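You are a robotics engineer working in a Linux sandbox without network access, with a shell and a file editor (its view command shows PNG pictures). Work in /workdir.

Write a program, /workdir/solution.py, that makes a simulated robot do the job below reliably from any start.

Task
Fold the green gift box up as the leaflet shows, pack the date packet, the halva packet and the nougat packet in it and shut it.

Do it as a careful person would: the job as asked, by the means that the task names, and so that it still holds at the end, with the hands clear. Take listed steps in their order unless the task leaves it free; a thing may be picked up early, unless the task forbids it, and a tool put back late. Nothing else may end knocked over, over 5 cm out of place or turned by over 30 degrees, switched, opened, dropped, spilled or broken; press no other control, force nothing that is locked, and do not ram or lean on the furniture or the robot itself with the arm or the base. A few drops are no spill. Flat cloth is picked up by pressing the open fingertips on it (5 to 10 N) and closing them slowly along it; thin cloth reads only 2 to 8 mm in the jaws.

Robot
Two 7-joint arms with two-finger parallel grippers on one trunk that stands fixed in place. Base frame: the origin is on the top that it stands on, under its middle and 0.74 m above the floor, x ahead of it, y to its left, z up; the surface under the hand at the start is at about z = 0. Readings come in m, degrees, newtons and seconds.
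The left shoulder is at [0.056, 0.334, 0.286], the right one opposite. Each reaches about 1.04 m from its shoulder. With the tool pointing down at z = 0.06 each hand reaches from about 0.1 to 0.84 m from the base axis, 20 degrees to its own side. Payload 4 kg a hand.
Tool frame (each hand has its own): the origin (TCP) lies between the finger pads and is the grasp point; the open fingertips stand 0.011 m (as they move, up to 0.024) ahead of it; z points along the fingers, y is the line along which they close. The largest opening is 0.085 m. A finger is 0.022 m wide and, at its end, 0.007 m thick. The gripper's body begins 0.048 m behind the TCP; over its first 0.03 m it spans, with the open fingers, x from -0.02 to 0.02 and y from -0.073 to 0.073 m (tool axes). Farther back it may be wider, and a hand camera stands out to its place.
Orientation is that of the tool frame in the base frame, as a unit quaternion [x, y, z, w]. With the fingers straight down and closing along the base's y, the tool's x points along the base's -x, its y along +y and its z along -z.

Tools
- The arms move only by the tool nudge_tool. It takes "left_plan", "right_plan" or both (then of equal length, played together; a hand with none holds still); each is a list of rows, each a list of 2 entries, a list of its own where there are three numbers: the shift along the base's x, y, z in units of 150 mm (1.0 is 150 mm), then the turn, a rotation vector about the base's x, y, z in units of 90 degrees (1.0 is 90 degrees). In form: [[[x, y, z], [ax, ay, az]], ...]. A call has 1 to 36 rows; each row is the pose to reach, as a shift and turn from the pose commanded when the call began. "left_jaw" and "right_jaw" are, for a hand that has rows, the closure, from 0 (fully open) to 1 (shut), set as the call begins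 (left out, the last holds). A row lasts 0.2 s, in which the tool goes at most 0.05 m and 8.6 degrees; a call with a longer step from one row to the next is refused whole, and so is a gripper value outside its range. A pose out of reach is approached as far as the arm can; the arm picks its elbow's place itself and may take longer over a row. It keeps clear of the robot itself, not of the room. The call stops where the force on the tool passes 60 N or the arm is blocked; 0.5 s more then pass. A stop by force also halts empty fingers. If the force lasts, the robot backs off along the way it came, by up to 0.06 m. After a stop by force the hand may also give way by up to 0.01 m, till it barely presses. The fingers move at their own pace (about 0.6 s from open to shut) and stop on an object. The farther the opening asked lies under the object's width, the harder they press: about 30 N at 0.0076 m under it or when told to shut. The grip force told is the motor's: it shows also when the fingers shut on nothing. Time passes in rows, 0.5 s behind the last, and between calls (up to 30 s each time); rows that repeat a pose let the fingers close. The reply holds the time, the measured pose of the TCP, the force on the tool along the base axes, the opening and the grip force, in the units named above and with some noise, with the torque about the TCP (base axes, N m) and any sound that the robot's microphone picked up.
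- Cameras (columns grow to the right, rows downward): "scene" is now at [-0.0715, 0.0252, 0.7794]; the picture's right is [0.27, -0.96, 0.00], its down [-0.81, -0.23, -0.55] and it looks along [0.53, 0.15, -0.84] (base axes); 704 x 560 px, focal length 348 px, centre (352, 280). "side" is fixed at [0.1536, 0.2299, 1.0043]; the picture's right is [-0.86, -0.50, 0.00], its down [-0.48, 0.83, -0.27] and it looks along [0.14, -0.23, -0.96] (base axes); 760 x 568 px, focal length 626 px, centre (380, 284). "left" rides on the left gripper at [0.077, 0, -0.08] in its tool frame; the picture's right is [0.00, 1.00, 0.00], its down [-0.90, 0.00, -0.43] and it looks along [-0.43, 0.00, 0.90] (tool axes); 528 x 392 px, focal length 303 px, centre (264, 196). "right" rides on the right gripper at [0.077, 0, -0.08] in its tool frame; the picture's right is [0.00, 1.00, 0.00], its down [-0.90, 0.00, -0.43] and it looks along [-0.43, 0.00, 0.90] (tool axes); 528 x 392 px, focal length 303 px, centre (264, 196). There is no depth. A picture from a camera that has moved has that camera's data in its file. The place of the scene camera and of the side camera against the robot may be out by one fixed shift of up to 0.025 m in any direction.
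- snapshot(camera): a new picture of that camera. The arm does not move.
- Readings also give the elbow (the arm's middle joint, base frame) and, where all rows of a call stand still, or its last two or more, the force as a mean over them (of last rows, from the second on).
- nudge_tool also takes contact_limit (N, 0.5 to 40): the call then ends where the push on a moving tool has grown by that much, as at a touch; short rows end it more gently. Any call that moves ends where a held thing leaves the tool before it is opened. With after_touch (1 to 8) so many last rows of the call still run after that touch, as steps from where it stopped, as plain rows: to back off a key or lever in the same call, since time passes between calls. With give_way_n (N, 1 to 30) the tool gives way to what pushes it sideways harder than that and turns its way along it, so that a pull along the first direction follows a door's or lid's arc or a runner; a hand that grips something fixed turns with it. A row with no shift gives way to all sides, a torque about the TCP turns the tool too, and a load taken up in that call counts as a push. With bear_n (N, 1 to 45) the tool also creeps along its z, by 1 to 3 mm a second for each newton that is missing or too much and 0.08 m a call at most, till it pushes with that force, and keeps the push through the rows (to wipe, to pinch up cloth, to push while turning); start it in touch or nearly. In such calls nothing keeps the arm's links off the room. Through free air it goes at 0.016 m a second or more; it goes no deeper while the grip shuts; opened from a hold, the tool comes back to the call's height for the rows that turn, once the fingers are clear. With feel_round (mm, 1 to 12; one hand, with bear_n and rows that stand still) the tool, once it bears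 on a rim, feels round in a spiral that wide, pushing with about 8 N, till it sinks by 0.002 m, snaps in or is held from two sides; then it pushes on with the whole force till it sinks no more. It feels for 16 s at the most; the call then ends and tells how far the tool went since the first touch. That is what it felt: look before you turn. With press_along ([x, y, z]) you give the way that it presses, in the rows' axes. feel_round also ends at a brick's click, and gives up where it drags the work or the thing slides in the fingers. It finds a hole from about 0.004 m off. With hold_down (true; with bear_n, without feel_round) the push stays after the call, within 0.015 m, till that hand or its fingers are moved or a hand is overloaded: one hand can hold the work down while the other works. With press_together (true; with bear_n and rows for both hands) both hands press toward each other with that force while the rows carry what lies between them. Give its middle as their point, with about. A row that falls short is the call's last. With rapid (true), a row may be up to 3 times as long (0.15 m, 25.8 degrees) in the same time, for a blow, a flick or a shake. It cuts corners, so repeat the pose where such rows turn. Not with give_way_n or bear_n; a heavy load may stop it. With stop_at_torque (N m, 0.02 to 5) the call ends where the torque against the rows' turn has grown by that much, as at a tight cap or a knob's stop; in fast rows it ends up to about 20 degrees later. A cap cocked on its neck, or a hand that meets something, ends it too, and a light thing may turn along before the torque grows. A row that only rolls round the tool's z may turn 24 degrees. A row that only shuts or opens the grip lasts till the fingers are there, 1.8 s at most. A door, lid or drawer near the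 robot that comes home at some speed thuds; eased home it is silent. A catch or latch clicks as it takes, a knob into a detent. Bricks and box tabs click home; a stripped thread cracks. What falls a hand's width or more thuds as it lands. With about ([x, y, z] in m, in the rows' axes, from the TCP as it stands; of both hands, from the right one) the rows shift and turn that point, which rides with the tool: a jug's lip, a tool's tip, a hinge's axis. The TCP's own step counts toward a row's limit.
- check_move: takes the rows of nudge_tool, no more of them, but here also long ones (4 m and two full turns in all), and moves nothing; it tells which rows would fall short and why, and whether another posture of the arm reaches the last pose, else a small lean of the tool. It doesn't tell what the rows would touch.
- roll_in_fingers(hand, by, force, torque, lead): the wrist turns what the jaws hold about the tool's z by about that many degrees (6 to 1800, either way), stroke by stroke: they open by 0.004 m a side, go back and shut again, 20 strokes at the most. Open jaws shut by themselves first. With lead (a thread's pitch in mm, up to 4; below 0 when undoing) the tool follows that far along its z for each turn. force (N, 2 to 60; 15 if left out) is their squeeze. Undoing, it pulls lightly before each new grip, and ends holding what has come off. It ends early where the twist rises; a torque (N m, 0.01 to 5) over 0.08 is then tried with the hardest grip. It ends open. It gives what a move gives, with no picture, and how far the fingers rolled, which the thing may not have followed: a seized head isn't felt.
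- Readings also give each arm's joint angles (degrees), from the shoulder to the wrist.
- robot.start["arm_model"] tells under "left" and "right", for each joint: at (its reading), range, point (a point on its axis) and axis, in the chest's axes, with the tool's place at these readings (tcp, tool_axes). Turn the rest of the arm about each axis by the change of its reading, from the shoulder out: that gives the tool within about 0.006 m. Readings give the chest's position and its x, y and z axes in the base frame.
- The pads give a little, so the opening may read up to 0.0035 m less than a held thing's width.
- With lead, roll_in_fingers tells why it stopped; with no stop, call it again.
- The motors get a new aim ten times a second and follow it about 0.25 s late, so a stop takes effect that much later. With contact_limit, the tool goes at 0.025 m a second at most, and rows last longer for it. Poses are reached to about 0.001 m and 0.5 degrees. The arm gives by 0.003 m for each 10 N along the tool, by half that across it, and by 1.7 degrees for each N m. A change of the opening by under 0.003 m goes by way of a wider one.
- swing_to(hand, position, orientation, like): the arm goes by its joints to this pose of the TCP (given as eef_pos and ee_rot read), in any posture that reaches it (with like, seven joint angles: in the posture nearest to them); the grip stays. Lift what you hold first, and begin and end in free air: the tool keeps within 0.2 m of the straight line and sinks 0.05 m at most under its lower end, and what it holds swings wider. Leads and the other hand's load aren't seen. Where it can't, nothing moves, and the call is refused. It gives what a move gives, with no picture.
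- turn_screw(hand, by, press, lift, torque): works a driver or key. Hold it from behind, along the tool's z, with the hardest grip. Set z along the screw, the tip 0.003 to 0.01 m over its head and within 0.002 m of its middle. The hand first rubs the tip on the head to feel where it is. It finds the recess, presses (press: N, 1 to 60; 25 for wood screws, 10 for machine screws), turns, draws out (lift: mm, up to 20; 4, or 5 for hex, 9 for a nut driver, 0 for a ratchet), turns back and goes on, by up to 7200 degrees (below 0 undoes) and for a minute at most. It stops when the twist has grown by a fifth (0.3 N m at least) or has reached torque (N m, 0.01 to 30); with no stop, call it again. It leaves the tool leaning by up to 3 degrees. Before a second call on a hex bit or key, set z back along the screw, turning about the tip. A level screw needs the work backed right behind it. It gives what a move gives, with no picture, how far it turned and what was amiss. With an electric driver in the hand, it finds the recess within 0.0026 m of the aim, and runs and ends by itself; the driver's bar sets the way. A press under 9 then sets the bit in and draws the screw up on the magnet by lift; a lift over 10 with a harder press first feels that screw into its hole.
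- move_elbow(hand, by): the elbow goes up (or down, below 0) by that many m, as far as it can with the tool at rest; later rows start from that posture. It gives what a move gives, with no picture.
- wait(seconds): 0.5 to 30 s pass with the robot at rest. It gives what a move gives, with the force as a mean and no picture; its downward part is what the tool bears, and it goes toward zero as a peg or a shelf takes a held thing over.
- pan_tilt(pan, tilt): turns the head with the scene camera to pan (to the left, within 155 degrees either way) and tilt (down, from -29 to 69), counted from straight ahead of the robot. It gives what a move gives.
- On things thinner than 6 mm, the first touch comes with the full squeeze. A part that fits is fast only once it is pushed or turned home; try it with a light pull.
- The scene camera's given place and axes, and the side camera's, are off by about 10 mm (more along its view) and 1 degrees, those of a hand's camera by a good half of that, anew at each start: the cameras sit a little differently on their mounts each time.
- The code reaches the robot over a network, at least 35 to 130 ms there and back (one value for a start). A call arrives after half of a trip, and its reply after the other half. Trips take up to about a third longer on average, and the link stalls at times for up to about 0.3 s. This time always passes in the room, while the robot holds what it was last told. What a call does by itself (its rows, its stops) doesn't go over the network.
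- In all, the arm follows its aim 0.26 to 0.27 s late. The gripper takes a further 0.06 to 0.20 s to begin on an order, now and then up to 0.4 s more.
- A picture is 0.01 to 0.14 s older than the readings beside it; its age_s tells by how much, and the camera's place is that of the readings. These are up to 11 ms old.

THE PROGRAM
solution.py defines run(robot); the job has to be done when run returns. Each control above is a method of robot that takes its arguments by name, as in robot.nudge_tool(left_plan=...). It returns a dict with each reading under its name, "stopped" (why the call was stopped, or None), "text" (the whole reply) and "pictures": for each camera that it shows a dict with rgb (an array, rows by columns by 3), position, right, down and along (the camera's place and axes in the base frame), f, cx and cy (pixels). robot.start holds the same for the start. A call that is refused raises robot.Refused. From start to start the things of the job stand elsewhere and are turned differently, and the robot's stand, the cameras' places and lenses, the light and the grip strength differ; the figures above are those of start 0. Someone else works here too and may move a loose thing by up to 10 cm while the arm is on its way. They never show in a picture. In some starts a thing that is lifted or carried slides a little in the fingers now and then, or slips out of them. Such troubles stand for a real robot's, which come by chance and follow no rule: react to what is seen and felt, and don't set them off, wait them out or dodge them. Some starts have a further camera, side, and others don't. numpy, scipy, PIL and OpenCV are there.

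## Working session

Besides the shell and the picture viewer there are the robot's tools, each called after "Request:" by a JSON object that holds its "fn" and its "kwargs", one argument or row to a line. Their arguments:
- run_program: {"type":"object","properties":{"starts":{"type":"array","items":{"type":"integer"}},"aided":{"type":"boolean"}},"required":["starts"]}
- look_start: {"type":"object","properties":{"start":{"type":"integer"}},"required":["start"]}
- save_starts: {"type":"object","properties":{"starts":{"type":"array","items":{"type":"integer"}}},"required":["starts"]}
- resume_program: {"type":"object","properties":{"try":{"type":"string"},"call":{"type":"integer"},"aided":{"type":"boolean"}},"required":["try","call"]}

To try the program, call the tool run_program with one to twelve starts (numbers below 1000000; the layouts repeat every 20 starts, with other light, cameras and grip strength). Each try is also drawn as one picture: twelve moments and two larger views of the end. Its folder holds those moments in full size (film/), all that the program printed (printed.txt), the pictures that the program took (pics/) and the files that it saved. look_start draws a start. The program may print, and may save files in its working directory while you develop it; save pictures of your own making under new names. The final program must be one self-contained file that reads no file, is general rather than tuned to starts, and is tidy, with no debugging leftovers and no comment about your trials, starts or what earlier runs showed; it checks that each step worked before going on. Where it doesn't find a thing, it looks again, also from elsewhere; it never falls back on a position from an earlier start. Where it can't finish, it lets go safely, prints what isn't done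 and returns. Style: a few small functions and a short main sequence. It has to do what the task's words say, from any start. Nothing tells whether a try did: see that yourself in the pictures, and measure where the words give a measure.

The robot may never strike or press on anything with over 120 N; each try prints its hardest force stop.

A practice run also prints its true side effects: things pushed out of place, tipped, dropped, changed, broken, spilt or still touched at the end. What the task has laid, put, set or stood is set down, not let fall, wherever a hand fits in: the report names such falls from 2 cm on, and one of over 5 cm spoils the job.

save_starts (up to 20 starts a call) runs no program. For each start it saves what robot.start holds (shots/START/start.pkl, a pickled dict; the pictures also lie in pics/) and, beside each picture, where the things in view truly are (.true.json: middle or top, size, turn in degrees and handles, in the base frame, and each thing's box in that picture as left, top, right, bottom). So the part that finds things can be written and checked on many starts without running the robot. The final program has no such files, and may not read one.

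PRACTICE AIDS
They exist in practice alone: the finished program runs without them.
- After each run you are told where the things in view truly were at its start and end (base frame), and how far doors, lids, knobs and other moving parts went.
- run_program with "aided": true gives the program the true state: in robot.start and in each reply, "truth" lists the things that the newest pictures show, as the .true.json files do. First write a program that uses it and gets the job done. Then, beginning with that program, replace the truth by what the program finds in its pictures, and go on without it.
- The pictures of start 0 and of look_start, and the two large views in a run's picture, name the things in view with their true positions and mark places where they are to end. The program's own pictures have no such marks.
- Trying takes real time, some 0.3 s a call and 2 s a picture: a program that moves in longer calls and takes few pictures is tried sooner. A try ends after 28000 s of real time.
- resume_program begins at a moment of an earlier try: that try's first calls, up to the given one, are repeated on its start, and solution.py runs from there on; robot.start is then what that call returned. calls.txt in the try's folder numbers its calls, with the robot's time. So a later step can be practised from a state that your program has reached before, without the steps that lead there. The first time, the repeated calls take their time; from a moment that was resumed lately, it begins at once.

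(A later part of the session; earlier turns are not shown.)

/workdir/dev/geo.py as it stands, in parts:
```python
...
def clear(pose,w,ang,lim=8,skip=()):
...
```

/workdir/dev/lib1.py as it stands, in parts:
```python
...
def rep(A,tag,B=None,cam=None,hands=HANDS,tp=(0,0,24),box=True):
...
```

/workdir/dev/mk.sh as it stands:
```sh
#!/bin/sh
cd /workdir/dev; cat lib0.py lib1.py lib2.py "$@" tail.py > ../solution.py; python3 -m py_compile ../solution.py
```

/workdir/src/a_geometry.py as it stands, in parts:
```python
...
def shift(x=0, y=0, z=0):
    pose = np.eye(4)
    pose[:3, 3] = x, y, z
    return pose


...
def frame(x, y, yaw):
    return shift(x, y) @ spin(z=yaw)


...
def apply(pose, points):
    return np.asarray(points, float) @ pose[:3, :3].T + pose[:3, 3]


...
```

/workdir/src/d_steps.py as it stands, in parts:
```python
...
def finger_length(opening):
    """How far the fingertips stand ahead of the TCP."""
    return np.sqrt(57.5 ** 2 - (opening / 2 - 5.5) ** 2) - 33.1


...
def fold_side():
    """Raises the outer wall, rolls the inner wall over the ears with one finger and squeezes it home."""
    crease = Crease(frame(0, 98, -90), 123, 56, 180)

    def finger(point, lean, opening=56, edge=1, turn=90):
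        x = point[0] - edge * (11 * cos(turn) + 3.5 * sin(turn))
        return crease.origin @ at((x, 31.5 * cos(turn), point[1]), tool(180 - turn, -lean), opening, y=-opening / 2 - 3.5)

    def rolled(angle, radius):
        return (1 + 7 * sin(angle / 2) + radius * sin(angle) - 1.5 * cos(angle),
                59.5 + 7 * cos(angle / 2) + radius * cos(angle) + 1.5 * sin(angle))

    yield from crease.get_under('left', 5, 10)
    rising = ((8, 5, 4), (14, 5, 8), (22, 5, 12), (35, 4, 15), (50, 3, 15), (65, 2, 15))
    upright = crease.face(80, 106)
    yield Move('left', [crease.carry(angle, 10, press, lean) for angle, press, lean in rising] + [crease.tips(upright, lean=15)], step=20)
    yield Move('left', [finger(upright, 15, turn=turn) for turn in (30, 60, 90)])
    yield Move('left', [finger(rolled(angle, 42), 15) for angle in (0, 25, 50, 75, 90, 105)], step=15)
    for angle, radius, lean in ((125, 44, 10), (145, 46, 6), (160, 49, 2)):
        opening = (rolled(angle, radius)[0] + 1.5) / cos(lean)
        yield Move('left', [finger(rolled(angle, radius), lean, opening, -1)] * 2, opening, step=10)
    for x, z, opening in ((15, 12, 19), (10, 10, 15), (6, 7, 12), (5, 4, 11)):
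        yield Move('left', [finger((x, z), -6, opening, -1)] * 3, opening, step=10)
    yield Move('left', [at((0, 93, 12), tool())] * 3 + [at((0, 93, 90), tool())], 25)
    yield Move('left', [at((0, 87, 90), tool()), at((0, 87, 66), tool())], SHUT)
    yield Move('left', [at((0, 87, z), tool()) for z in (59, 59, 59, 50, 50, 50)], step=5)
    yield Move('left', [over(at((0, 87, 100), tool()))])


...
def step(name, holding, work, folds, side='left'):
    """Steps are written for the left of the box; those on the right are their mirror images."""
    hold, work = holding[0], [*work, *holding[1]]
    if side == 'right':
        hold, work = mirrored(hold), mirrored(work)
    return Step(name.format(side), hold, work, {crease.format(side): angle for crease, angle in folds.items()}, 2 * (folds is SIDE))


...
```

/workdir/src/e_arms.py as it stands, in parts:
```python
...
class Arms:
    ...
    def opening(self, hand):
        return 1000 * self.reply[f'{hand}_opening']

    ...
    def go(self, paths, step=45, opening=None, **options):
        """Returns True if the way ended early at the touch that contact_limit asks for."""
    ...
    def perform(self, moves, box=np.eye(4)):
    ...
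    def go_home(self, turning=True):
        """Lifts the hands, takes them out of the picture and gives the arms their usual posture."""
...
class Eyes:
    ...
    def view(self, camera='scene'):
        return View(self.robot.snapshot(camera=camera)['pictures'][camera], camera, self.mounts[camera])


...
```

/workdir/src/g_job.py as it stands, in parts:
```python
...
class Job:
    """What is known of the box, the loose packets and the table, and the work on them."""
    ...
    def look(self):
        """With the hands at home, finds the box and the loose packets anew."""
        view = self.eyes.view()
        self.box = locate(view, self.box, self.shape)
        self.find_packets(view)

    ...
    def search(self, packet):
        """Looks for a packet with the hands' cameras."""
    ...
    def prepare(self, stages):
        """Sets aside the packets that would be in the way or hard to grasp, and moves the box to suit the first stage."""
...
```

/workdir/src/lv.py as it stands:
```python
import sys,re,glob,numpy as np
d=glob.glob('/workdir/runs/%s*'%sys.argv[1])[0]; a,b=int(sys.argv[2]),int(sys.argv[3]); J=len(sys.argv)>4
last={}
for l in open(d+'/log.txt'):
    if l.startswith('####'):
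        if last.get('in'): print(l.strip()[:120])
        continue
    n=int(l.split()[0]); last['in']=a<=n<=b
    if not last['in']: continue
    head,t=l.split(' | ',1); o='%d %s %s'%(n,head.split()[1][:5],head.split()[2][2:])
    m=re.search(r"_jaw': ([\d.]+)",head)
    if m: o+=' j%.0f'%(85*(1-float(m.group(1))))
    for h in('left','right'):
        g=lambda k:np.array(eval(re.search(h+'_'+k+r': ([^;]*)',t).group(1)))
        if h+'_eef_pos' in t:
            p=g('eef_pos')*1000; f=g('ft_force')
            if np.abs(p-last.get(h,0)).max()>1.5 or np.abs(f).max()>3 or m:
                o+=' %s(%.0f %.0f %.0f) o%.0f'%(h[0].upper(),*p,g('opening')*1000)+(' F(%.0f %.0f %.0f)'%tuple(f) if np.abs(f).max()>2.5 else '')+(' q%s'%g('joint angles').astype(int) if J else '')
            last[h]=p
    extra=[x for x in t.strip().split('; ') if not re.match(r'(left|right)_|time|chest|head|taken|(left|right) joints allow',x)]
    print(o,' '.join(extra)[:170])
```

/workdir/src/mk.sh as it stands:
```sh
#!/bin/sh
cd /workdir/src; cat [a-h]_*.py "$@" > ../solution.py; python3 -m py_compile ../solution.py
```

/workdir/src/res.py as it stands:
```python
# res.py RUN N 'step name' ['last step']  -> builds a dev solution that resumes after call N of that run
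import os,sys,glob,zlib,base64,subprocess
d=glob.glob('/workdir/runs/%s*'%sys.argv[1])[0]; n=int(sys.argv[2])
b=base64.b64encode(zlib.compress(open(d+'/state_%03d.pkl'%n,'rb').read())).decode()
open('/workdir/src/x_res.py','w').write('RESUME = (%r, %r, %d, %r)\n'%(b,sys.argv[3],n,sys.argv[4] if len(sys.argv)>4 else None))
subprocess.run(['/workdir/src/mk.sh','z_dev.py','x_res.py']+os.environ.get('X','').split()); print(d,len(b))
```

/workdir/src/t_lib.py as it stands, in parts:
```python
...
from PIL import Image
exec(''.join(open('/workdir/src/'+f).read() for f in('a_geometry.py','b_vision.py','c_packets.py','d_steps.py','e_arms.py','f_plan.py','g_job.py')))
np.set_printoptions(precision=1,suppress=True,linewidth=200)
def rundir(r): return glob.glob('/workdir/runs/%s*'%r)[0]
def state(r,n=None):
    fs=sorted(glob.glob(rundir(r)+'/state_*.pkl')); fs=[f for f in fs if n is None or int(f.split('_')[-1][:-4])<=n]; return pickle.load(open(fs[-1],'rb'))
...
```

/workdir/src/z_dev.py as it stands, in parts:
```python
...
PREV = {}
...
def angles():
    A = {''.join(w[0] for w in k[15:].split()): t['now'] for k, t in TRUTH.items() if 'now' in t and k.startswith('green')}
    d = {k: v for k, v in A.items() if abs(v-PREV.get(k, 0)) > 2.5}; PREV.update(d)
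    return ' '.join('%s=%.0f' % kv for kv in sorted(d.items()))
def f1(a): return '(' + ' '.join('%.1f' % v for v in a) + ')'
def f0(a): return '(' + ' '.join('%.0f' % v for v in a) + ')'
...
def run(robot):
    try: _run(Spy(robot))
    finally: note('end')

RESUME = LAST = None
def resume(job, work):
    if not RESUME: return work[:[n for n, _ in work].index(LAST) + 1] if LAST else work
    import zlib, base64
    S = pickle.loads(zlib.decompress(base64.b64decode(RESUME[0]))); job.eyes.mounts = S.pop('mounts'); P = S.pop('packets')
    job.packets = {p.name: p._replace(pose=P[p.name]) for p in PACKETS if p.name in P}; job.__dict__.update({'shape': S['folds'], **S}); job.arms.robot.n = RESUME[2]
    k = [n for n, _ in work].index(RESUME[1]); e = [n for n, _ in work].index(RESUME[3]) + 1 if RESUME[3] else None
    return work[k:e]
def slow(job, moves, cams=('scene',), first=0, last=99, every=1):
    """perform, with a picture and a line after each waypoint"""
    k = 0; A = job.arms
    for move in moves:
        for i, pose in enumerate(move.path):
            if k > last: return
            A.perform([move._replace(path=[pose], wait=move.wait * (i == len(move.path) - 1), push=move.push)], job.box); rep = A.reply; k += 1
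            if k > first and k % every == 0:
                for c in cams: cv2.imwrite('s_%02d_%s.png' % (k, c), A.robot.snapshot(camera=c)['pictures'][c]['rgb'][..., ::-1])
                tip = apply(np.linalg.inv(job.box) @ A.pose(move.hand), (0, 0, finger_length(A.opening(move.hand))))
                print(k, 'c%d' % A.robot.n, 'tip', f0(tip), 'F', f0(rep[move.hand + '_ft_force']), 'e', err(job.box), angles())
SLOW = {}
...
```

```bash
cd /workdir/src; for s in 1 10 17 18; do echo == $s; for n in $(grep 'heard:' ../runs/044_start$s/log.txt | grep click | cut -d' ' -f1); do python3 lv.py 044_start$s $n $n | grep -v '^#' | cut -c1-150; done; done;  python3 lv.py 044_start1 149 160 | cut -c1-150; grep -h 'leant' ../runs/044_*/log.txt | cut -d' ' -f1-3 | tr '\n' ' '; grep -l leant ../runs/044_*/log.txt
```

```text
== 1
159 swing 474.3 L(350 520 250) o4 R(328 -248 250) o4 
182 nudge 539.3 j37 L(327 240 45) o37 R(275 69 45) o9 
== 10
152 nudge 461.7 j11 L(312 257 28) o0 F(-0 -1 29) R(284 106 34) o13 F(-0 2 8) heard: click, click
187 nudge 546.5 j11 L(332 250 31) o13 F(-2 -1 9) R(275 69 45) o9 heard: click, click
== 17
292 nudge 916.7 j11 L(382 277 28) o5 F(-2 0 29) R(333 129 30) o12 F(0 2 5) heard: click, click stops so far: 1, the hardest at 60 N
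358 nudge 1078.6 L(387 290 84) o4 F(-2 4 26) R(332 116 49) o10 heard: click, click stops so far: 1, the hardest at 60 N
== 18
204 nudge 603.5 j12 L(304 204 28) o0 F(-1 -0 29) R(298 46 32) o13 heard: click, click stops so far: 1, the hardest at 60 N stopped in row 3 (right han
253 nudge 725.1 j12 L(331 234 36) o24 R(271 53 49) o10 heard: click, click stops so far: 1, the hardest at 60 N stopped in row 3 (left hand): the held
149 nudge 458.1 j19 L(312 257 28) o0 F(1 -2 29) R(285 110 40) o21 F(2 -0 4) 
150 nudge 459.3 j15 L(312 257 28) o0 F(-0 -2 29) R(285 109 40) o17 F(2 2 7) 
151 nudge 460.5 j12 L(312 257 28) o0 F(-0 -1 29) R(284 107 37) o14 F(2 2 8) 
152 nudge 461.7 j11 L(312 257 28) o0 F(-0 -1 29) R(284 106 34) o13 F(-0 2 8) heard: click, click
153 nudge 463.3 j25 L(312 257 28) o0 F(-0 -1 28) R(284 104 115) o25 
154 nudge 464.3 j4 L(312 257 28) o0 F(1 -1 28) R(283 110 90) o4 
155 nudge 466.4 L(312 257 28) o0 F(0 -2 28) R(283 112 85) o5 F(-2 -5 20) 
156 nudge 467.8 L(312 257 28) o0 F(1 -1 29) R(283 111 245) o4 
157 nudge 469.4 L(306 254 233) o4 
158 nudge 473.4 L(347 520 240) o4 R(328 -248 250) o4 
159 swing 474.3 L(350 520 250) o4 
160 swing 475.9 R(330 -250 250) o4 
114 nudge_tool t=356.6 115 nudge_tool t=358.1 116 nudge_tool t=362.3 76 nudge_tool t=208.2 77 nudge_tool t=216.8 99 nudge_tool t=281.5 48 nudge_tool t=145.7 ../runs/044_start13/log.txt
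../runs/044_start3/log.txt
../runs/044_start5/log.txt
```

```bash
cd /workdir/src; for s in 12 13 17 18; do n=$(grep -m1 'passed its limit' ../runs/044_start$s/log.txt | cut -d' ' -f1); echo == $s; grep -E "^($((n-2))|$((n-1))|$n) " ../runs/044_start$s/log.txt | grep -o -E '^[0-9]+|(left|right)_(elbow|eef_pos|ft_force|opening): [^;]*' | paste - - - - - - - - - | sed 's/left_//g;s/right_//g;s/eef_pos//g;s/ft_force//g;s/opening//g;s/0\././g' | cut -c1-260; done
```

```text
== 12
59	: [.3152, .1208, .0281]	: [-4.0, 1.4, 27.9]	: .0037	elbow: [.2657, .1776, .6201]	: [.1497, .1218, .0212]	: [-.1, .3, -1.0]	: .0853	elbow: [.1538, -.0555, .5912]
60	: [.3167, .121, .0283]	: [-2.1, 2.1, 3.6]	: .0037	elbow: [.2659, .1755, .622]	: [.1612, .1212, .0106]	: [-9.1, -2.9, 3.8]	: .0859	elbow: [.1684, -.0512, .5831]
61	: [.3172, .1206, .0288]	: [.0, .4, 2.1]	: .0037	elbow: [.265, .1798, .6213]	: [.1625, .121, .0175]	: [.5, -.1, .1]	: .0853	elbow: [.1245, -.0479, .5886]
== 13
83	: [.3107, .2094, .0278]	: [-2.5, .8, 29.7]	: .0001	elbow: [.2838, .2427, .6363]	: [.1569, .1562, .0171]	: [.3, -.8, -.1]	: .0852	elbow: [.1952, -.0446, .5621]
84	: [.3116, .21, .0279]	: [-1.2, 1.9, 28.9]	: .0001	elbow: [.2838, .2427, .6363]	: [.165, .1577, .0108]	: [-8.9, -4.5, 5.1]	: .0856	elbow: [.2097, -.0463, .5558]
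85	: [.3119, .2103, .0285]	: [1.2, 1.1, 4.2]	: .0001	elbow: [.2821, .2404, .6331]	: [.1654, .1586, .014]	: [1.3, -.2, .1]	: .0849	elbow: [.1804, -.0396, .5671]
== 17
95	: [.2806, .2046, .0281]	: [-3.5, .5, 28.7]	: .0039	elbow: [.2806, .2723, .6385]	: [.1295, .1438, .0192]	: [-1.0, -.8, .5]	: .0853	elbow: [.1983, -.0496, .5671]
96	: [.2811, .2047, .0281]	: [-1.9, 1.2, 3.2]	: .0039	elbow: [.2806, .2723, .6385]	: [.1375, .1461, .0106]	: [-8.3, -2.9, 3.8]	: .0857	elbow: [.2097, -.0464, .5578]
97	: [.2829, .2049, .029]	: [-.5, .1, 3.9]	: .003	elbow: [.2825, .269, .6384]	: [.1395, .1479, .024]	: [-.4, .4, .1]	: .0851	elbow: [.1371, -.0455, .5872]
== 18
77	: [.2958, .1581, .0279]	: [-2.8, 1.4, 29.3]	: .0002	elbow: [.2577, .193, .63]	: [.1404, .1064, .0201]	: [.5, .1, -.4]	: .0851	elbow: [.2357, -.0723, .5702]
78	: [.2966, .1584, .0278]	: [-1.5, 1.9, 29.0]	: .0002	elbow: [.2577, .193, .63]	: [.1492, .1093, .011]	: [-7.3, -4.2, 1.6]	: .0851	elbow: [.2498, -.069, .5579]
79	: [.2972, .1585, .0285]	: [-.5, -1.5, 2.1]	: .0002	elbow: [.2576, .1916, .6299]	: [.1492, .11, .0176]	: [-.5, -.4, .3]	: .0851	elbow: [.2106, -.0682, .5775]
```

```bash
cd /workdir/src; grep -E '^(57|60|61) ' ../runs/044_start12/log.txt | sed -E 's/(left|right)_(ee_rot|joint angles|elbow): [^;]*;//g; s/chest[^;]*;//g' | cut -c1-900; grep -E '^(114|115|116) ' ../runs/044_start13/log.txt | grep -o -E '^[0-9]+|(left|right)_(elbow|eef_pos): [^;]*|the [a-z]* [a-z]* leant[^;]*' | tr '\n' ' '; grep -E '^(48) ' ../runs/044_start5/log.txt | grep -o -E '^[0-9]+|(left|right)_(elbow|eef_pos): [^;]*|the [a-z]* [a-z]* leant[^;]*' | tr '\n' ' '
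```

```text
57 snapshot t=None {'camera': 'scene'} | taken
60 nudge_tool t=158.1 {} | time: 158.1; left_eef_pos: [0.3167, 0.121, 0.0283];  left_ft_force: [-2.1, 2.1, 30.6]; left_still pressing with: 30; left_wrist_torque: [0.08, -0.14, -0.02]; left_opening: 0.0037; left_gripper_force: 1.2;   right_eef_pos: [0.1612, 0.1212, 0.0106];  right_ft_force: [-9.1, -2.9, 3.8]; right_wrist_torque: [0.08, 0.06, 0.02]; right_opening: 0.0859; right_gripper_force: 0.1;   right joints allow a turn about the tool's z of: [210.0, -130.0];   head pan, tilt: [2.8, 62.1]
61 nudge_tool t=159.3 {} | time: 159.3; left_eef_pos: [0.3172, 0.1206, 0.0288];  left_ft_force: [0.0, 0.4, 2.1]; left_wrist_torque: [-0.01, -0.02, -0.03]; left_opening: 0.0037; left_gripper_force: 1.0;   right_eef_pos: [0.1625, 0.121, 0.0175];  right_ft_force: [0.5, -0.1, 0.1]; right_wrist_torque: [0.01, 0.05, -0.01]; right_opening: 0.0853; right_gripper_force: 0.0;   right joints allow a turn about the tool's z of: [170.0, -130.0];   head pan, tilt: [2.8, 62.1]; stops so far: 1, the hardest at 60 N; stopped in row 4 (left hand): the force on the tool passed its limit at 60 N (the readings are from after the stop); the commanded pose is now the measured one
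114 left_eef_pos: [0.3147, 0.2097, 0.0279] left_elbow: [0.2703, 0.2091, 0.6285] right_eef_pos: [0.1873, 0.1678, 0.237] right_elbow: [0.2258, -0.1332, 0.6201] the right forearm leant on something, up to 10 N 115 left_eef_pos: [0.3147, 0.2097, 0.0279] left_elbow: [0.2703, 0.2091, 0.6285] right_eef_pos: [0.1871, 0.1683, 0.2375] right_elbow: [0.2258, -0.1332, 0.6201] the right forearm leant on something, up to 12 N 116 left_eef_pos: [0.3102, 0.2093, 0.2343] left_elbow: [0.1122, 0.31, 0.7038] right_eef_pos: [0.19, 0.1692, 0.2385] right_elbow: [0.2258, -0.1332, 0.6201] the right forearm leant on something, up to 14 N 48 left_eef_pos: [0.3292, 0.1096, 0.0279] left_elbow: [0.2695, 0.1746, 0.617] right_eef_pos: [0.1963, 0.0857, 0.2451] right_elbow: [0.1529, -0.2007, 0.6753] the right forearm leant on something, up to 4 N 
```

```bash
cd /workdir/src; sed -i "s#d=glob.glob('/workdir/runs/%s\*'%sys.argv\[1\])\[0\]#d='/workdir/runs/'+sys.argv[1]#" lv.py res.py; sed -i "s#def rundir(r): .*#def rundir(r): return '/workdir/runs/'+r#" t_lib.py; cat > t_side.py <<'E'
exec(open('/workdir/src/t_lib.py').read())
def calls(r):
    out={}
    for l in open(rundir(r)+'/log.txt'):
        if l[0]!='#': out[int(l.split()[0])]=l
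    return out
def rd(l,k): return np.array(eval(re.search(k+r': ([^;\n]*)',l.split(' | ',1)[1]).group(1)))
def marks(r): return [(int(m.group(1)),m.group(2),l) for l in open(rundir(r)+'/log.txt') for m in [re.match(r'#### (\d+) t\d+ (.*?):',l)] if m]
def true_box(line):
    a,e=re.search(r'\(([^)]*)\) e\(([^)]*)\)',line).groups(); return np.array(e.split(),float)
if __name__=='__main__':
  for r,prev,hand in [a.split(',') for a in sys.argv[1:]]:
    n,_,line=[m for m in marks(r) if m[1].startswith(prev)][0]; box=state(r,n)['box']@frame(*true_box(line)); C=calls(r)
    k=[q for q in C if q>n and '%s_jaw\': 0.34'%hand in C[q]][0]; o='%-12s'%r
    if 'tow' in ''.join(l for l in open(rundir(r)+'/log.txt').read().split(line)[1].split('\n%d '%k)[0].split('\n') if l.startswith('#')): o+='T'
    for q in range(k+4,k+13):
        l=C[q]; P=shift(*rd(l,hand+'_eef_pos')*1000); P[:3,:3]=Rotation.from_quat(rd(l,hand+'_ee_rot')).as_matrix(); P=np.linalg.inv(box)@P; op=rd(l,hand+'_opening')*1000
        tip=apply(P,(0,0,finger_length(op))); o+=' | %.0f %.1f %.1f o%.0f f%.0f%s'%(tip[0],abs(tip[1]),tip[2],op,rd(l,hand+'_ft_force')[2],'*'*('click' in l))
    print(o)
E
python3 t_side.py "042_start0,right ears,right" "042_start4,right ears,right" "044_start1,right ears,right" "044_start10,right ears,right" "044_start17,right ears,right" "044_start18,right ears,right" "044_start3,right ears,right" "044_start5,right ears,right" "044_start6,right ears,right" "044_start12,right ears,right" "044_start13,right ears,right"; python3 t_side.py "044_start1,right side,left" "044_start10,right side,left" "044_start17,right side,left"
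```

```text
042_start0   | -0 84.1 46.8 o57 f2 | 0 76.6 34.6 o47 f0 | -1 80.6 22.4 o37 f2 | -0 85.5 14.9 o28 f2 | -1 90.9 14.9 o22 f3 | -0 93.6 13.5 o17 f7 | -0 96.6 9.1 o24 f0 | -0 96.4 8.5 o13 f3 | -0 96.2 7.1 o12 f4
042_start4   | 0 84.4 45.6 o56 f2 | 0 77.4 34.6 o47 f1 | 0 81.6 23.1 o37 f3 | 1 86.6 14.8 o28 f2 | 0 92.4 14.2 o21 f3 | -0 94.8 14.3 o16 f5 | -1 96.3 11.1 o25 f0 | 1 97.4 10.4 o13 f2 | 1 97.2 9.7 o12 f5
044_start1   | 1 85.9 48.4 o57 f3 | -1 77.6 35.2 o47 f2 | -0 81.2 24.1 o38 f3 | 0 86.5 15.4 o27 f1 | 0 92.9 13.4 o20 f1 | 0 93.8 13.8 o19 f1 | 1 95.0 13.6 o14 f3 | 1 95.7 12.5 o13 f6 | 1 95.9 6.9 o12 f1
044_start10  | 1 86.3 46.9 o57 f3 | 1 77.1 34.8 o47 f1 | 1 80.7 23.1 o37 f3 | 1 85.8 14.4 o28 f2 | 1 92.1 15.4 o21 f4 | 1 93.7 15.5 o17 f7 | 1 95.6 13.0 o14 f8 | 0 95.9 10.1 o13 f8* | 1 95.8 90.7 o25 f1
044_start17  | 1 84.0 48.0 o57 f2 | -1 76.8 35.7 o47 f2 | -1 80.8 24.9 o38 f1 | -0 80.7 23.8 o38 f2 | 1 85.6 14.5 o28 f2 | 1 89.4 15.1 o25 f3 | 1 90.9 15.5 o21 f6 | 1 93.7 15.1 o17 f11 | 1 96.5 6.0 o12 f5*
044_start18  | -1 82.6 48.3 o57 f2 | -1 75.4 35.4 o47 f3 | -2 80.3 25.9 o40 f2 | -2 81.4 23.8 o36 f3 | -1 84.9 15.3 o29 f2 | -1 89.3 15.3 o24 f3 | -1 91.6 15.2 o19 f9 | -1 96.5 7.4 o13 f1* | -1 96.1 7.5 o13 f0
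044_start3   | -1 84.1 47.2 o56 f3 | -1 76.4 34.9 o46 f3 | 0 80.8 24.3 o37 f3 | -1 85.7 16.0 o28 f1 | -0 85.6 15.9 o28 f2 | -0 91.9 14.8 o20 f2 | -0 95.2 12.2 o15 f3 | 0 96.1 11.5 o13 f6 | 1 96.1 8.8 o12 f6
044_start5   | -0 83.4 47.1 o56 f3 | -1 76.4 35.9 o47 f3 | -0 80.7 24.5 o38 f3 | -1 85.7 15.3 o28 f4 | -0 93.1 13.6 o20 f1 | 0 95.9 11.4 o14 f0 | 0 96.8 10.0 o12 f4 | 1 96.5 6.5 o12 f4 | -1 91.8 90.5 o25 f1
044_start6   | -1 84.4 46.0 o57 f2 | -1 76.5 33.6 o47 f2 | -0 81.4 23.0 o37 f1 | -0 86.6 14.5 o27 f2 | -0 93.1 12.9 o20 f0 | 0 95.9 12.9 o14 f2 | 0 96.3 11.4 o12 f7 | 0 96.2 9.2 o12 f6 | 1 93.7 90.9 o25 f-0
044_start12  | 0 83.3 48.3 o56 f2 | -0 77.1 34.8 o47 f3 | 0 80.9 23.3 o38 f2 | 1 85.3 15.9 o30 f5 | 1 91.8 13.7 o23 f4 | 1 94.1 12.5 o18 f4 | -1 96.2 9.5 o14 f0 | -1 96.8 9.2 o12 f1 | 0 97.0 7.1 o13 f2
044_start13  | -0 83.2 46.8 o57 f2 | 1 75.3 35.6 o47 f2 | 0 80.9 25.4 o37 f0 | 0 80.1 25.2 o38 f3 | 1 84.8 16.0 o29 f0 | 0 84.5 15.6 o29 f2 | 0 84.1 15.5 o30 f5 | 0 89.6 15.0 o23 f4 | 1 92.4 15.1 o18 f7
044_start1   | 0 83.6 46.4 o57 f1 | -0 76.1 34.6 o47 f3 | 0 79.9 24.4 o37 f3 | -0 85.1 15.9 o28 f3 | 0 90.8 16.5 o23 f8 | 0 93.8 16.2 o17 f13 | 1 95.9 14.4 o12 f15* | -1 96.7 5.6 o12 f1 | 0 92.1 90.4 o25 f-0
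044_start10 T | 22 44.6 45.0 o56 f2 | 21 38.7 33.9 o46 f2 | 22 43.1 22.0 o37 f1 | 24 47.8 15.6 o28 f2 | 24 50.1 16.1 o25 f11 | 25 54.5 16.2 o19 f16 | 26 57.4 10.4 o14 f7 | 26 57.9 7.0 o13 f9* | 25 54.4 89.9 o25 f0
044_start17 T | 3 66.7 46.1 o57 f1 | 4 59.7 34.6 o47 f3 | 4 63.7 23.4 o38 f2 | 4 68.8 16.0 o28 f2 | 5 72.1 15.9 o26 f8 | 5 74.2 16.3 o22 f12 | 4 79.5 9.9 o14 f4 | 5 79.2 8.8 o14 f6 | 2 77.6 93.8 o25 f0
```

```bash
cd /workdir/src; cat > res.py <<'E'
# res.py 'step' 'last step' RUN:N [RUN:N ...]  -> builds a dev solution that resumes after call N of any of those runs
import os,sys,zlib,base64,subprocess,re,pickle
R={}
for a in sys.argv[3:]:
    r,n,*first=a.split(':'); d='/workdir/runs/'+r; n=int(n)
    t=[float(l.split()[1]) for l in open(d+'/calls.txt') if l.split()[0]==str(n)][0]
    R[t]=(base64.b64encode(zlib.compress(open(d+'/state_%03d.pkl'%n,'rb').read())).decode(),first[0] if first else sys.argv[1],n,sys.argv[2] or None,r)
open('/workdir/src/x_res.py','w').write('RESUMES = %r\n'%R)
subprocess.run(['/workdir/src/mk.sh','z_dev.py','x_res.py']+os.environ.get('X','').split()); print(list(R))
E
python3 - <<'E'
s=open('/workdir/src/z_dev.py').read()
s=s.replace("RESUME = LAST = None\ndef resume(job, work):\n","RESUME = RESUMES = LAST = None\ndef resume(job, work):\n    global RESUME\n    if RESUMES: RESUME = RESUMES[min(RESUMES, key=lambda t: abs(t - job.arms.robot.start['time']))]\n")
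open('/workdir/src/z_dev.py','w').write(s)
E
cat > x3.py <<'E'
def show(job, tag, hand):
    A = job.arms; rep = A.reply; job.eyes.view(hand); PREV.clear()
    tip = apply(np.linalg.inv(job.box) @ A.pose(hand), (0, 0, finger_length(A.opening(hand))))
    print(tag, 'tip', f1(tip), 'o%.0f g%.0f' % (1000 * rep[hand + '_opening'], rep[hand + '_gripper_force']), 'F', f0(rep[hand + '_ft_force']), ' '.join(a for a in angles().split() if a[:3] in (hand[0] + 'ow', hand[0] + 'wt', hand[0] + 'iw')), 'c%d' % A.clicks)
def fold(job, step, later):
    A = job.arms; job.look(); A.perform(step.hold, job.box); hand = step.work[0].hand
    A.perform(step.work[:5], job.box); show(job, 'rolled', hand)
    for k, m in enumerate(step.work[5:12]):
        A.perform([m], job.box); show(job, k, hand)
    if A.clicks == 0:
        pose = A.aims[hand]
        A.go({hand: [pose] * 2 + [shift(z=7) @ pose]}, 10, 18); show(job, 'loose', hand)
        A.go({hand: [shift(z=7) @ pose] * 4}, 10, 7); show(job, 'tight', hand)
        for z in (5, 3, 1): A.go({hand: [shift(z=z) @ pose]}, 10); show(job, 'down%d' % z, hand)
    A.perform(step.work[12:13], job.box); show(job, 'off', hand)
    job.folds = job.shape = {**job.folds, **step.folds}
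Job.fold = fold
E
X=x3.py python3 res.py 'fold the right side' 'fold the right side' 044_start5:136
```

```text
[414.9]
```

Request:
{"fn": "resume_program", "kwargs": {
  "try": "044_start5",
  "call": 136,
  "aided": true
}}

```text
start 5: the program ran to its end; ended at 465 s after 39 calls; force stops 0; side effects: gift box is still touched; picture: runs/045_start5/film.png
truly, at the start (base frame, m): green gift box middle [0.334, 0.067, 0.002], turned -81.0 degrees; date packet middle [0.571, 0.318, 0.011], turned -78.0 degrees; green gift box inside top [0.338, 0.068, 0.003], turned -81.0 degrees; halva packet middle [0.543, -0.116, 0.01], turned 134.0 degrees; nougat packet middle [0.171, -0.059, 0.01], turned 75.0 degrees; green gift box right lid wing middle [0.524, -0.013, 0.002], turned to 0.0 degrees (shut 90.0, open 0.0); brass thumb nut middle [0.495, -0.205, 0.007], turned 0.0 degrees; green gift box right back ear middle [0.438, -0.039, 0.002], turned to 0.0 degrees (shut 90.0, open 0.0); tea glass middle [0.5, -0.285, 0.038], turned 0.0 degrees; green gift box right inner wall middle [0.363, -0.122, 0.002], turned to 0.0 degrees (shut 90.0, open 0.0); box leaflet middle [0.717, 0.12, 0.143], turned -90.0 degrees; green gift box right wall top middle [0.358, -0.091, 0.002], turned to 0.0 degrees (shut 90.0, open 0.0); tea glass middle [0.42, -0.28, 0.038], turned 0.0 degrees; green gift box right outer wall middle [0.353, -0.059, 0.002], turned to -0.0 degrees (shut 90.0, open 0.0); green gift box lid middle [0.506, 0.094, 0.002], turned to -0.0 degrees (shut 90.0, open 0.0); green gift box tuck flap middle [0.588, 0.106, 0.002], turned to -0.0 degrees (shut 90.0, open 0.0)
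truly, at the end (base frame, m): green gift box middle [0.39, 0.1, 0.002], turned -90.0 degrees; date packet middle [0.571, 0.318, 0.011], turned -78.0 degrees; green gift box inside top [0.394, 0.1, 0.003], turned -90.0 degrees; halva packet middle [0.543, -0.116, 0.01], turned 134.0 degrees; nougat packet middle [0.171, -0.059, 0.01], turned 75.0 degrees; green gift box left back ear middle [0.426, 0.195, 0.032], turned to 89.7 degrees (shut 90.0, open 0.0); green gift box left front ear middle [0.356, 0.196, 0.03], turned to 87.8 degrees (shut 90.0, open 0.0); green gift box right inner wall middle [0.39, -0.006, 0.063], turned to 65.6 degrees (shut 90.0, open 0.0); green gift box left outer wall middle [0.389, 0.227, 0.002], turned to 0.1 degrees (shut 90.0, open 0.0); green gift box right wall top middle [0.39, -0.034, 0.051], turned to 43.3 degrees (shut 90.0, open 0.0); green gift box back wall middle [0.452, 0.1, 0.03], turned to 83.0 degrees (shut 90.0, open 0.0); green gift box front wall middle [0.33, 0.1, 0.03], turned to 87.7 degrees (shut 90.0, open 0.0); green gift box right back ear middle [0.426, 0.004, 0.032], turned to 88.6 degrees (shut 90.0, open 0.0); green gift box right front ear middle [0.356, 0.004, 0.03], turned to 88.3 degrees (shut 90.0, open 0.0); green gift box right outer wall middle [0.39, -0.016, 0.025], turned to 51.9 degrees (shut 90.0, open 0.0); green gift box left wall top middle [0.389, 0.26, 0.002], turned to -0.0 degrees (shut 90.0, open 0.0)
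truly, parts that move: green gift box right lid wing turns from 90 (shut) to 0 (open) degrees: 0 at the start, 0 to 0 on the way, 0 at the end; green gift box right back ear turns from 90 (shut) to 0 (open) degrees: 0 at the start, -50.1 to 157.4 on the way, 88.6 at the end; green gift box right inner wall turns from 90 (shut) to 0 (open) degrees: 0 at the start, 0 to 111.6 on the way, 65.6 at the end; green gift box right wall top turns from 90 (shut) to 0 (open) degrees: 0 at the start, 0 to 78.1 on the way, 43.3 at the end; green gift box right outer wall turns from 90 (shut) to 0 (open) degrees: -0 at the start, -0 to 90.5 on the way, 51.9 at the end; green gift box lid turns from 90 (shut) to 0 (open) degrees: -0 at the start, -73.1 to 15.1 on the way, -37.4 at the end; green gift box tuck flap turns from 90 (shut) to 0 (open) degrees: -0 at the start, -0 to 4.3 on the way, 0.5 at the end; green gift box back wall turns from 90 (shut) to 0 (open) degrees: -0 at the start, -0 to 152.4 on the way, 83 at the end
rolled tip (-0.9 -84.4 47.6) o57 g1 F (0 0 3) riw=23 row=89 rwt=78 c0
0 tip (-0.8 -76.9 36.1) o47 g0 F (1 0 3) riw=42 row=90 rwt=76 c0
1 tip (-0.2 -81.1 24.8) o38 g2 F (-1 -2 3) riw=63 row=90 rwt=76 c0
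2 tip (0.4 -86.4 15.8) o28 g3 F (-0 -2 3) riw=79 row=88 rwt=78 c0
3 tip (0.6 -92.3 14.8) o21 g6 F (2 -3 3) riw=94 row=90 rwt=75 c0
4 tip (0.2 -96.1 13.1) o15 g3 F (1 -3 4) riw=109 row=90 rwt=69 c0
5 tip (-0.3 -97.6 7.8) o12 g2 F (-2 0 -2) riw=109 row=90 rwt=71 c0
6 tip (1.0 -97.4 6.9) o12 g3 F (-0 2 2) riw=109 row=90 rwt=71 c0
loose tip (0.3 -97.9 12.3) o18 g0 F (0 1 -0) riw=109 row=90 rwt=68 c0
tight tip (0.2 -97.0 12.0) o12 g16 F (-0 2 -1) riw=112 row=90 rwt=68 c0
down5 tip (0.2 -97.0 11.9) o12 g16 F (-1 1 0) riw=111 row=90 rwt=69 c0
down3 tip (0.3 -97.0 11.9) o12 g16 F (-3 1 6) riw=111 row=90 rwt=69 c0
down1 tip (0.3 -97.1 11.8) o12 g16 F (-1 2 10) riw=111 row=90 rwt=69 c0
off tip (0.9 -93.9 90.6) o25 g0 F (0 0 0) riw=66 row=52 rwt=43 c0
175 t465 right side: (390 101 -0) e(-0.0 -0.8 0.1)  () c0 
The box is folded, packed and shut.
```

```bash
cd /workdir/src; python3 - <<'E'
s=open('d_steps.py').read()
s=s.replace("((15, 12, 19), (10, 10, 15), (6, 7, 12), (5, 4, 11))","((20, 9, 24), (15, 7, 19), (10.5, 5.5, 15), (6, 4, 11))")
open('d_steps.py','w').write(s)
s=open('x3.py').read()
a=s.index("    if A.clicks == 0"); b=s.index("    A.perform(step.work[12:13]")
s=s[:a]+"""    if A.clicks == c0:
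        for k, m in enumerate(step.work[7:12]):
            A.perform([m], job.box); show(job, 'again', hand)
"""+s[b:]
s=s.replace("A = job.arms; job.look();","A = job.arms; job.prepare(later[:1]); c0 = A.clicks;").replace("A.perform(step.work[12:13], job.box); show(job, 'off', hand)","A.perform(step.work[12:13], job.box); show(job, 'off', hand); A.perform(step.work[13:], job.box); A.go_home()")
s=s.replace("A.perform(step.work[:5], job.box); show(job, 'rolled', hand)\n    for k, m in enumerate(step.work[5:12])","A.perform(step.work[:7], job.box)\n    for k, m in enumerate(step.work[7:12])")
open('x3.py','w').write(s)
E
X=x3.py python3 res.py 'fold the right side' 'fold the left side' 044_start5:136
```

```text
[414.9]
```

Request:
{"fn": "resume_program", "kwargs": {
  "try": "044_start5",
  "call": 136,
  "aided": true
}}

```text
start 5: the program ran to its end; ended at 540 s after 85 calls; force stops 0; side effects: none; picture: runs/046_start5/film.png
truly, at the start (base frame, m): green gift box middle [0.334, 0.067, 0.002], turned -81.0 degrees; date packet middle [0.571, 0.318, 0.011], turned -78.0 degrees; green gift box inside top [0.338, 0.068, 0.003], turned -81.0 degrees; halva packet middle [0.543, -0.116, 0.01], turned 134.0 degrees; nougat packet middle [0.171, -0.059, 0.01], turned 75.0 degrees; green gift box right lid wing middle [0.524, -0.013, 0.002], turned to 0.0 degrees (shut 90.0, open 0.0); brass thumb nut middle [0.495, -0.205, 0.007], turned 0.0 degrees; green gift box right back ear middle [0.438, -0.039, 0.002], turned to 0.0 degrees (shut 90.0, open 0.0); tea glass middle [0.5, -0.285, 0.038], turned 0.0 degrees; green gift box right inner wall middle [0.363, -0.122, 0.002], turned to 0.0 degrees (shut 90.0, open 0.0); box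 leaflet middle [0.717, 0.12, 0.143], turned -90.0 degrees; green gift box right wall top middle [0.358, -0.091, 0.002], turned to 0.0 degrees (shut 90.0, open 0.0); tea glass middle [0.42, -0.28, 0.038], turned 0.0 degrees; green gift box right outer wall middle [0.353, -0.059, 0.002], turned to -0.0 degrees (shut 90.0, open 0.0); green gift box lid middle [0.506, 0.094, 0.002], turned to -0.0 degrees (shut 90.0, open 0.0); green gift box tuck flap middle [0.588, 0.106, 0.002], turned to -0.0 degrees (shut 90.0, open 0.0)
truly, at the end (base frame, m): green gift box middle [0.388, 0.166, 0.002], turned -90.0 degrees; date packet middle [0.571, 0.318, 0.011], turned -78.0 degrees; green gift box inside top [0.392, 0.166, 0.003], turned -90.0 degrees; halva packet middle [0.543, -0.116, 0.01], turned 134.0 degrees; nougat packet middle [0.171, -0.059, 0.01], turned 75.0 degrees; tea glass middle [0.42, -0.28, 0.038], turned 0.0 degrees; wooden handle bar middle [0.335, -0.2, 0.007], turned 0.0 degrees; tea glass middle [0.422, -0.36, 0.038], turned 0.0 degrees; tea glass middle [0.5, -0.285, 0.038], turned 0.0 degrees; wooden tea carrier middle [0.29, -0.405, 0.065], turned -90.0 degrees; brass thumb nut middle [0.495, -0.205, 0.007], turned 0.0 degrees; green gift box left inner wall middle [0.387, 0.358, 0.002], turned to 0.0 degrees (shut 90.0, open 0.0); tea glass middle [0.502, -0.365, 0.038], turned 0.0 degrees; tea glass middle [0.42, -0.44, 0.038], turned 0.0 degrees; green gift box left wall top middle [0.387, 0.326, 0.002], turned to 0.0 degrees (shut 90.0, open 0.0); green gift box left lid wing middle [0.497, 0.275, 0.1], turned to 0.1 degrees (shut 90.0, open 0.0)
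truly, parts that move: green gift box right lid wing turns from 90 (shut) to 0 (open) degrees: 0 at the start, 0 to 0 on the way, 0 at the end; green gift box right back ear turns from 90 (shut) to 0 (open) degrees: 0 at the start, 0 to 97.3 on the way, 82.5 at the end; green gift box right inner wall turns from 90 (shut) to 0 (open) degrees: 0 at the start, 0 to 111.6 on the way, 54.7 at the end; green gift box right wall top turns from 90 (shut) to 0 (open) degrees: 0 at the start, 0 to 78.8 on the way, 33.3 at the end; green gift box right outer wall turns from 90 (shut) to 0 (open) degrees: -0 at the start, -0.1 to 90.5 on the way, 10.6 at the end; green gift box lid turns from 90 (shut) to 0 (open) degrees: -0 at the start, -37.7 to -0 on the way, -37.7 at the end; green gift box tuck flap turns from 90 (shut) to 0 (open) degrees: -0 at the start, -0 to 0.5 on the way, 0.5 at the end; green gift box left back ear turns from 90 (shut) to 0 (open) degrees: 89.8 at the start, 89.4 to 89.8 on the way, 89.4 at the end
0 tip (0.2 -86.4 16.8) o27 g4 F (-0 -3 4) riw=79 row=90 rwt=78 c0
1 tip (0.9 -91.1 11.4) o25 g3 F (1 -4 3) riw=95 row=90 rwt=71 c0
2 tip (0.0 -93.9 9.4) o18 g4 F (-0 -4 3) riw=104 row=90 rwt=70 c0
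3 tip (0.0 -94.8 8.9) o16 g6 F (-1 -4 4) riw=107 row=90 rwt=69 c0
4 tip (0.1 -96.7 8.8) o13 g10 F (-1 -4 9) riw=112 row=90 rwt=68 c0
again tip (-0.3 -86.1 14.0) o28 g2 F (-2 -2 1) riw=94 row=88 rwt=64 c0
again tip (0.5 -90.4 11.2) o25 g3 F (-1 -5 1) riw=100 row=90 rwt=66 c0
again tip (0.7 -94.6 10.7) o17 g5 F (-0 -8 6) riw=106 row=90 rwt=69 c0
again tip (0.5 -94.5 10.1) o17 g5 F (-0 -4 6) riw=106 row=90 rwt=69 c0
again tip (0.7 -96.8 9.7) o13 g9 F (-1 -5 8) riw=111 row=90 rwt=69 c0
off tip (-0.1 -91.5 91.3) o25 g0 F (-0 -0 -0) riw=64 row=52 rwt=44 c0
180 t480 right side: (390 101 -0) e(-1.0 -0.7 0.0) rwt=41 () c0 
0 tip (-0.5 85.5 14.9) o28 g0 F (0 -0 -1)  c0
1 tip (-0.1 89.5 10.6) o24 g0 F (-0 -1 0)  c0
2 tip (0.2 91.8 8.2) o19 g0 F (0 1 0)  c0
3 tip (-0.4 94.6 7.2) o15 g0 F (-0 1 -0)  c0
4 tip (0.4 97.4 5.3) o11 g0 F (-1 0 -0)  c0
again tip (0.3 85.4 15.1) o28 g0 F (0 1 -0)  c0
again tip (0.1 90.6 10.6) o24 g0 F (0 0 0)  c0
again tip (-0.6 92.6 8.1) o19 g0 F (0 -1 0)  c0
again tip (-0.0 94.8 7.2) o15 g0 F (0 0 0)  c0
again tip (-0.3 96.6 4.8) o11 g0 F (-0 0 0)  c0
off tip (0.3 93.8 89.8) o25 g0 F (1 -0 -0)  c0
221 t540 left side: (391 101 0) e(-2.4 65.0 -0.4) riw=55 row=11 rwt=33 () c0 
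The box is folded, packed and shut.
```

```bash
cd /workdir/src; wc -l *.py; cat a_geometry.py
```

```text
   119 a_geometry.py
   124 b_vision.py
    67 c_packets.py
   342 d_steps.py
   139 e_arms.py
   237 f_plan.py
   217 g_job.py
    18 h_main.py
    21 lv.py
     9 res.py
    16 t_dbg.py
    21 t_fit.py
    32 t_lib.py
    11 t_ov.py
    10 t_ov2.py
    16 t_pk.py
    22 t_plan.py
    19 t_prep.py
    40 t_reach.py
    19 t_side.py
    18 x1.py
     2 x2.py
    15 x3.py
     1 x_res.py
    91 z_dev.py
  1626 total
"""Fold the green gift box, pack the three packets in it and shut it.

Lengths are in mm, angles in degrees and poses are 4 x 4 matrices. The box frame has its origin under
the middle of the box's floor, x toward the lid, y to the left and z up.
"""
import itertools
import re
from contextlib import suppress
from functools import partial
from typing import NamedTuple

import cv2
import numpy as np
from scipy import ndimage
from scipy.optimize import least_squares
from scipy.spatial.transform import Rotation


class Trouble(Exception):
    """A step did not work."""


# ---------------------------------------------------------------- geometry

def sin(angle):
    return np.sin(np.radians(angle))


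def cos(angle):
    return np.cos(np.radians(angle))


def shift(x=0, y=0, z=0):
    pose = np.eye(4)
    pose[:3, 3] = x, y, z
    return pose


def spin(x=0, y=0, z=0):
    pose = np.eye(4)
    pose[:3, :3] = Rotation.from_rotvec(np.radians([x, y, z])).as_matrix()
    return pose


def frame(x, y, yaw):
    return shift(x, y) @ spin(z=yaw)


def place_of(pose):
    return np.array([pose[0, 3], pose[1, 3], np.degrees(np.arctan2(pose[1, 0], pose[0, 0]))])


def apply(pose, points):
    return np.asarray(points, float) @ pose[:3, :3].T + pose[:3, 3]


def difference(start, end):
    """The shift and the rotation vector that take one pose to another."""
    return end[:3, 3] - start[:3, 3], np.degrees(Rotation.from_matrix(end[:3, :3] @ start[:3, :3].T).as_rotvec())


def between(start, end, part):
    way, turn = difference(start, end)
    return shift(*(start[:3, 3] + part * way)) @ spin(*(part * turn)) @ shift(*-start[:3, 3]) @ start


MIRROR = np.diag([1.0, -1.0, 1.0, 1.0])
SIGN = {'left': 1, 'right': -1}
OTHER = {'left': 'right', 'right': 'left'}


# ---------------------------------------------------------------- the things

def symmetric(half):
    return half + [(x, -y) for x, y in reversed(half)]


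def box_panels():
    """Each panel of the blank: its parent, a point on its crease, the crease's axis and its outline."""
    panels = {
        'floor': (None, (0, 0), (0, 0), symmetric([(-59, 98), (59, 98)])),
        'front': ('floor', (-59, 0), (0, 1), symmetric([(-116.5, 95), (-59, 95)])),
        'back': ('floor', (59, 0), (0, -1), symmetric([(59, 95), (117, 95)])),
        'lid': ('back', (117, 0), (0, -1), symmetric([(117, 87), (231.5, 87)])),
        'flap': ('lid', (231.5, 0), (0, -1), symmetric([(231.5, 82), (262, 82), (276.6, 76), (282.5, 62)]))}
    ear = [(114.5, 95), (112, 125), (98, 149), (66, 149), (62, 145), (62, 95)]
    for side, sign in SIGN.items():
        for name, parent, crease, outline in (
                ('front ear', 'front', 95, [(-x, y) for x, y in ear]),
                ('back ear', 'back', 95, ear),
                ('outer', 'floor', 98, [(-60, 98), (-60, 156), (60, 156), (60, 98)]),
                ('top', f'{side} outer', 156, [(-56, 156), (-56, 163), (56, 163), (56, 156)]),
                ('inner', f'{side} top', 163, [(-56, 163), (-53, 218.5), (53, 218.5), (56, 163)]),
                ('wing', 'lid', 87, [(120, 87), (123, 100), (135, 115), (167, 135), (207, 135), (223, 87)])):
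            panels[f'{side} {name}'] = (parent, (0, sign * crease), (sign, 0), [(x, sign * y) for x, y in outline])
    return panels


PANELS = box_panels()


def panel_poses(folds):
    """Each panel's pose in the box frame, with the creases at the angles in folds."""
    poses = {None: np.eye(4)}
    for name, (parent, point, axis, _) in PANELS.items():
        turn = spin(*np.multiply(axis, folds.get(name, 0)))
        poses[name] = poses[parent] @ shift(*point, 1.5) @ turn @ shift(-point[0], -point[1], -1.5)
    del poses[None]
    return poses


def along_outline(corners, spacing):
    """Points along a polygon's sides, clear of its corners, and the direction of the side at each."""
    points, directions = [], []
    for a, b in zip(corners, np.roll(corners, -1, axis=0)):
        count = max(1, int(np.linalg.norm(b - a) / spacing))
        points += [a + (b - a) * (k + 0.5) / count for k in range(count)]
        directions += [(b - a) / np.linalg.norm(b - a)] * count
    return np.array(points), np.array(directions)
```

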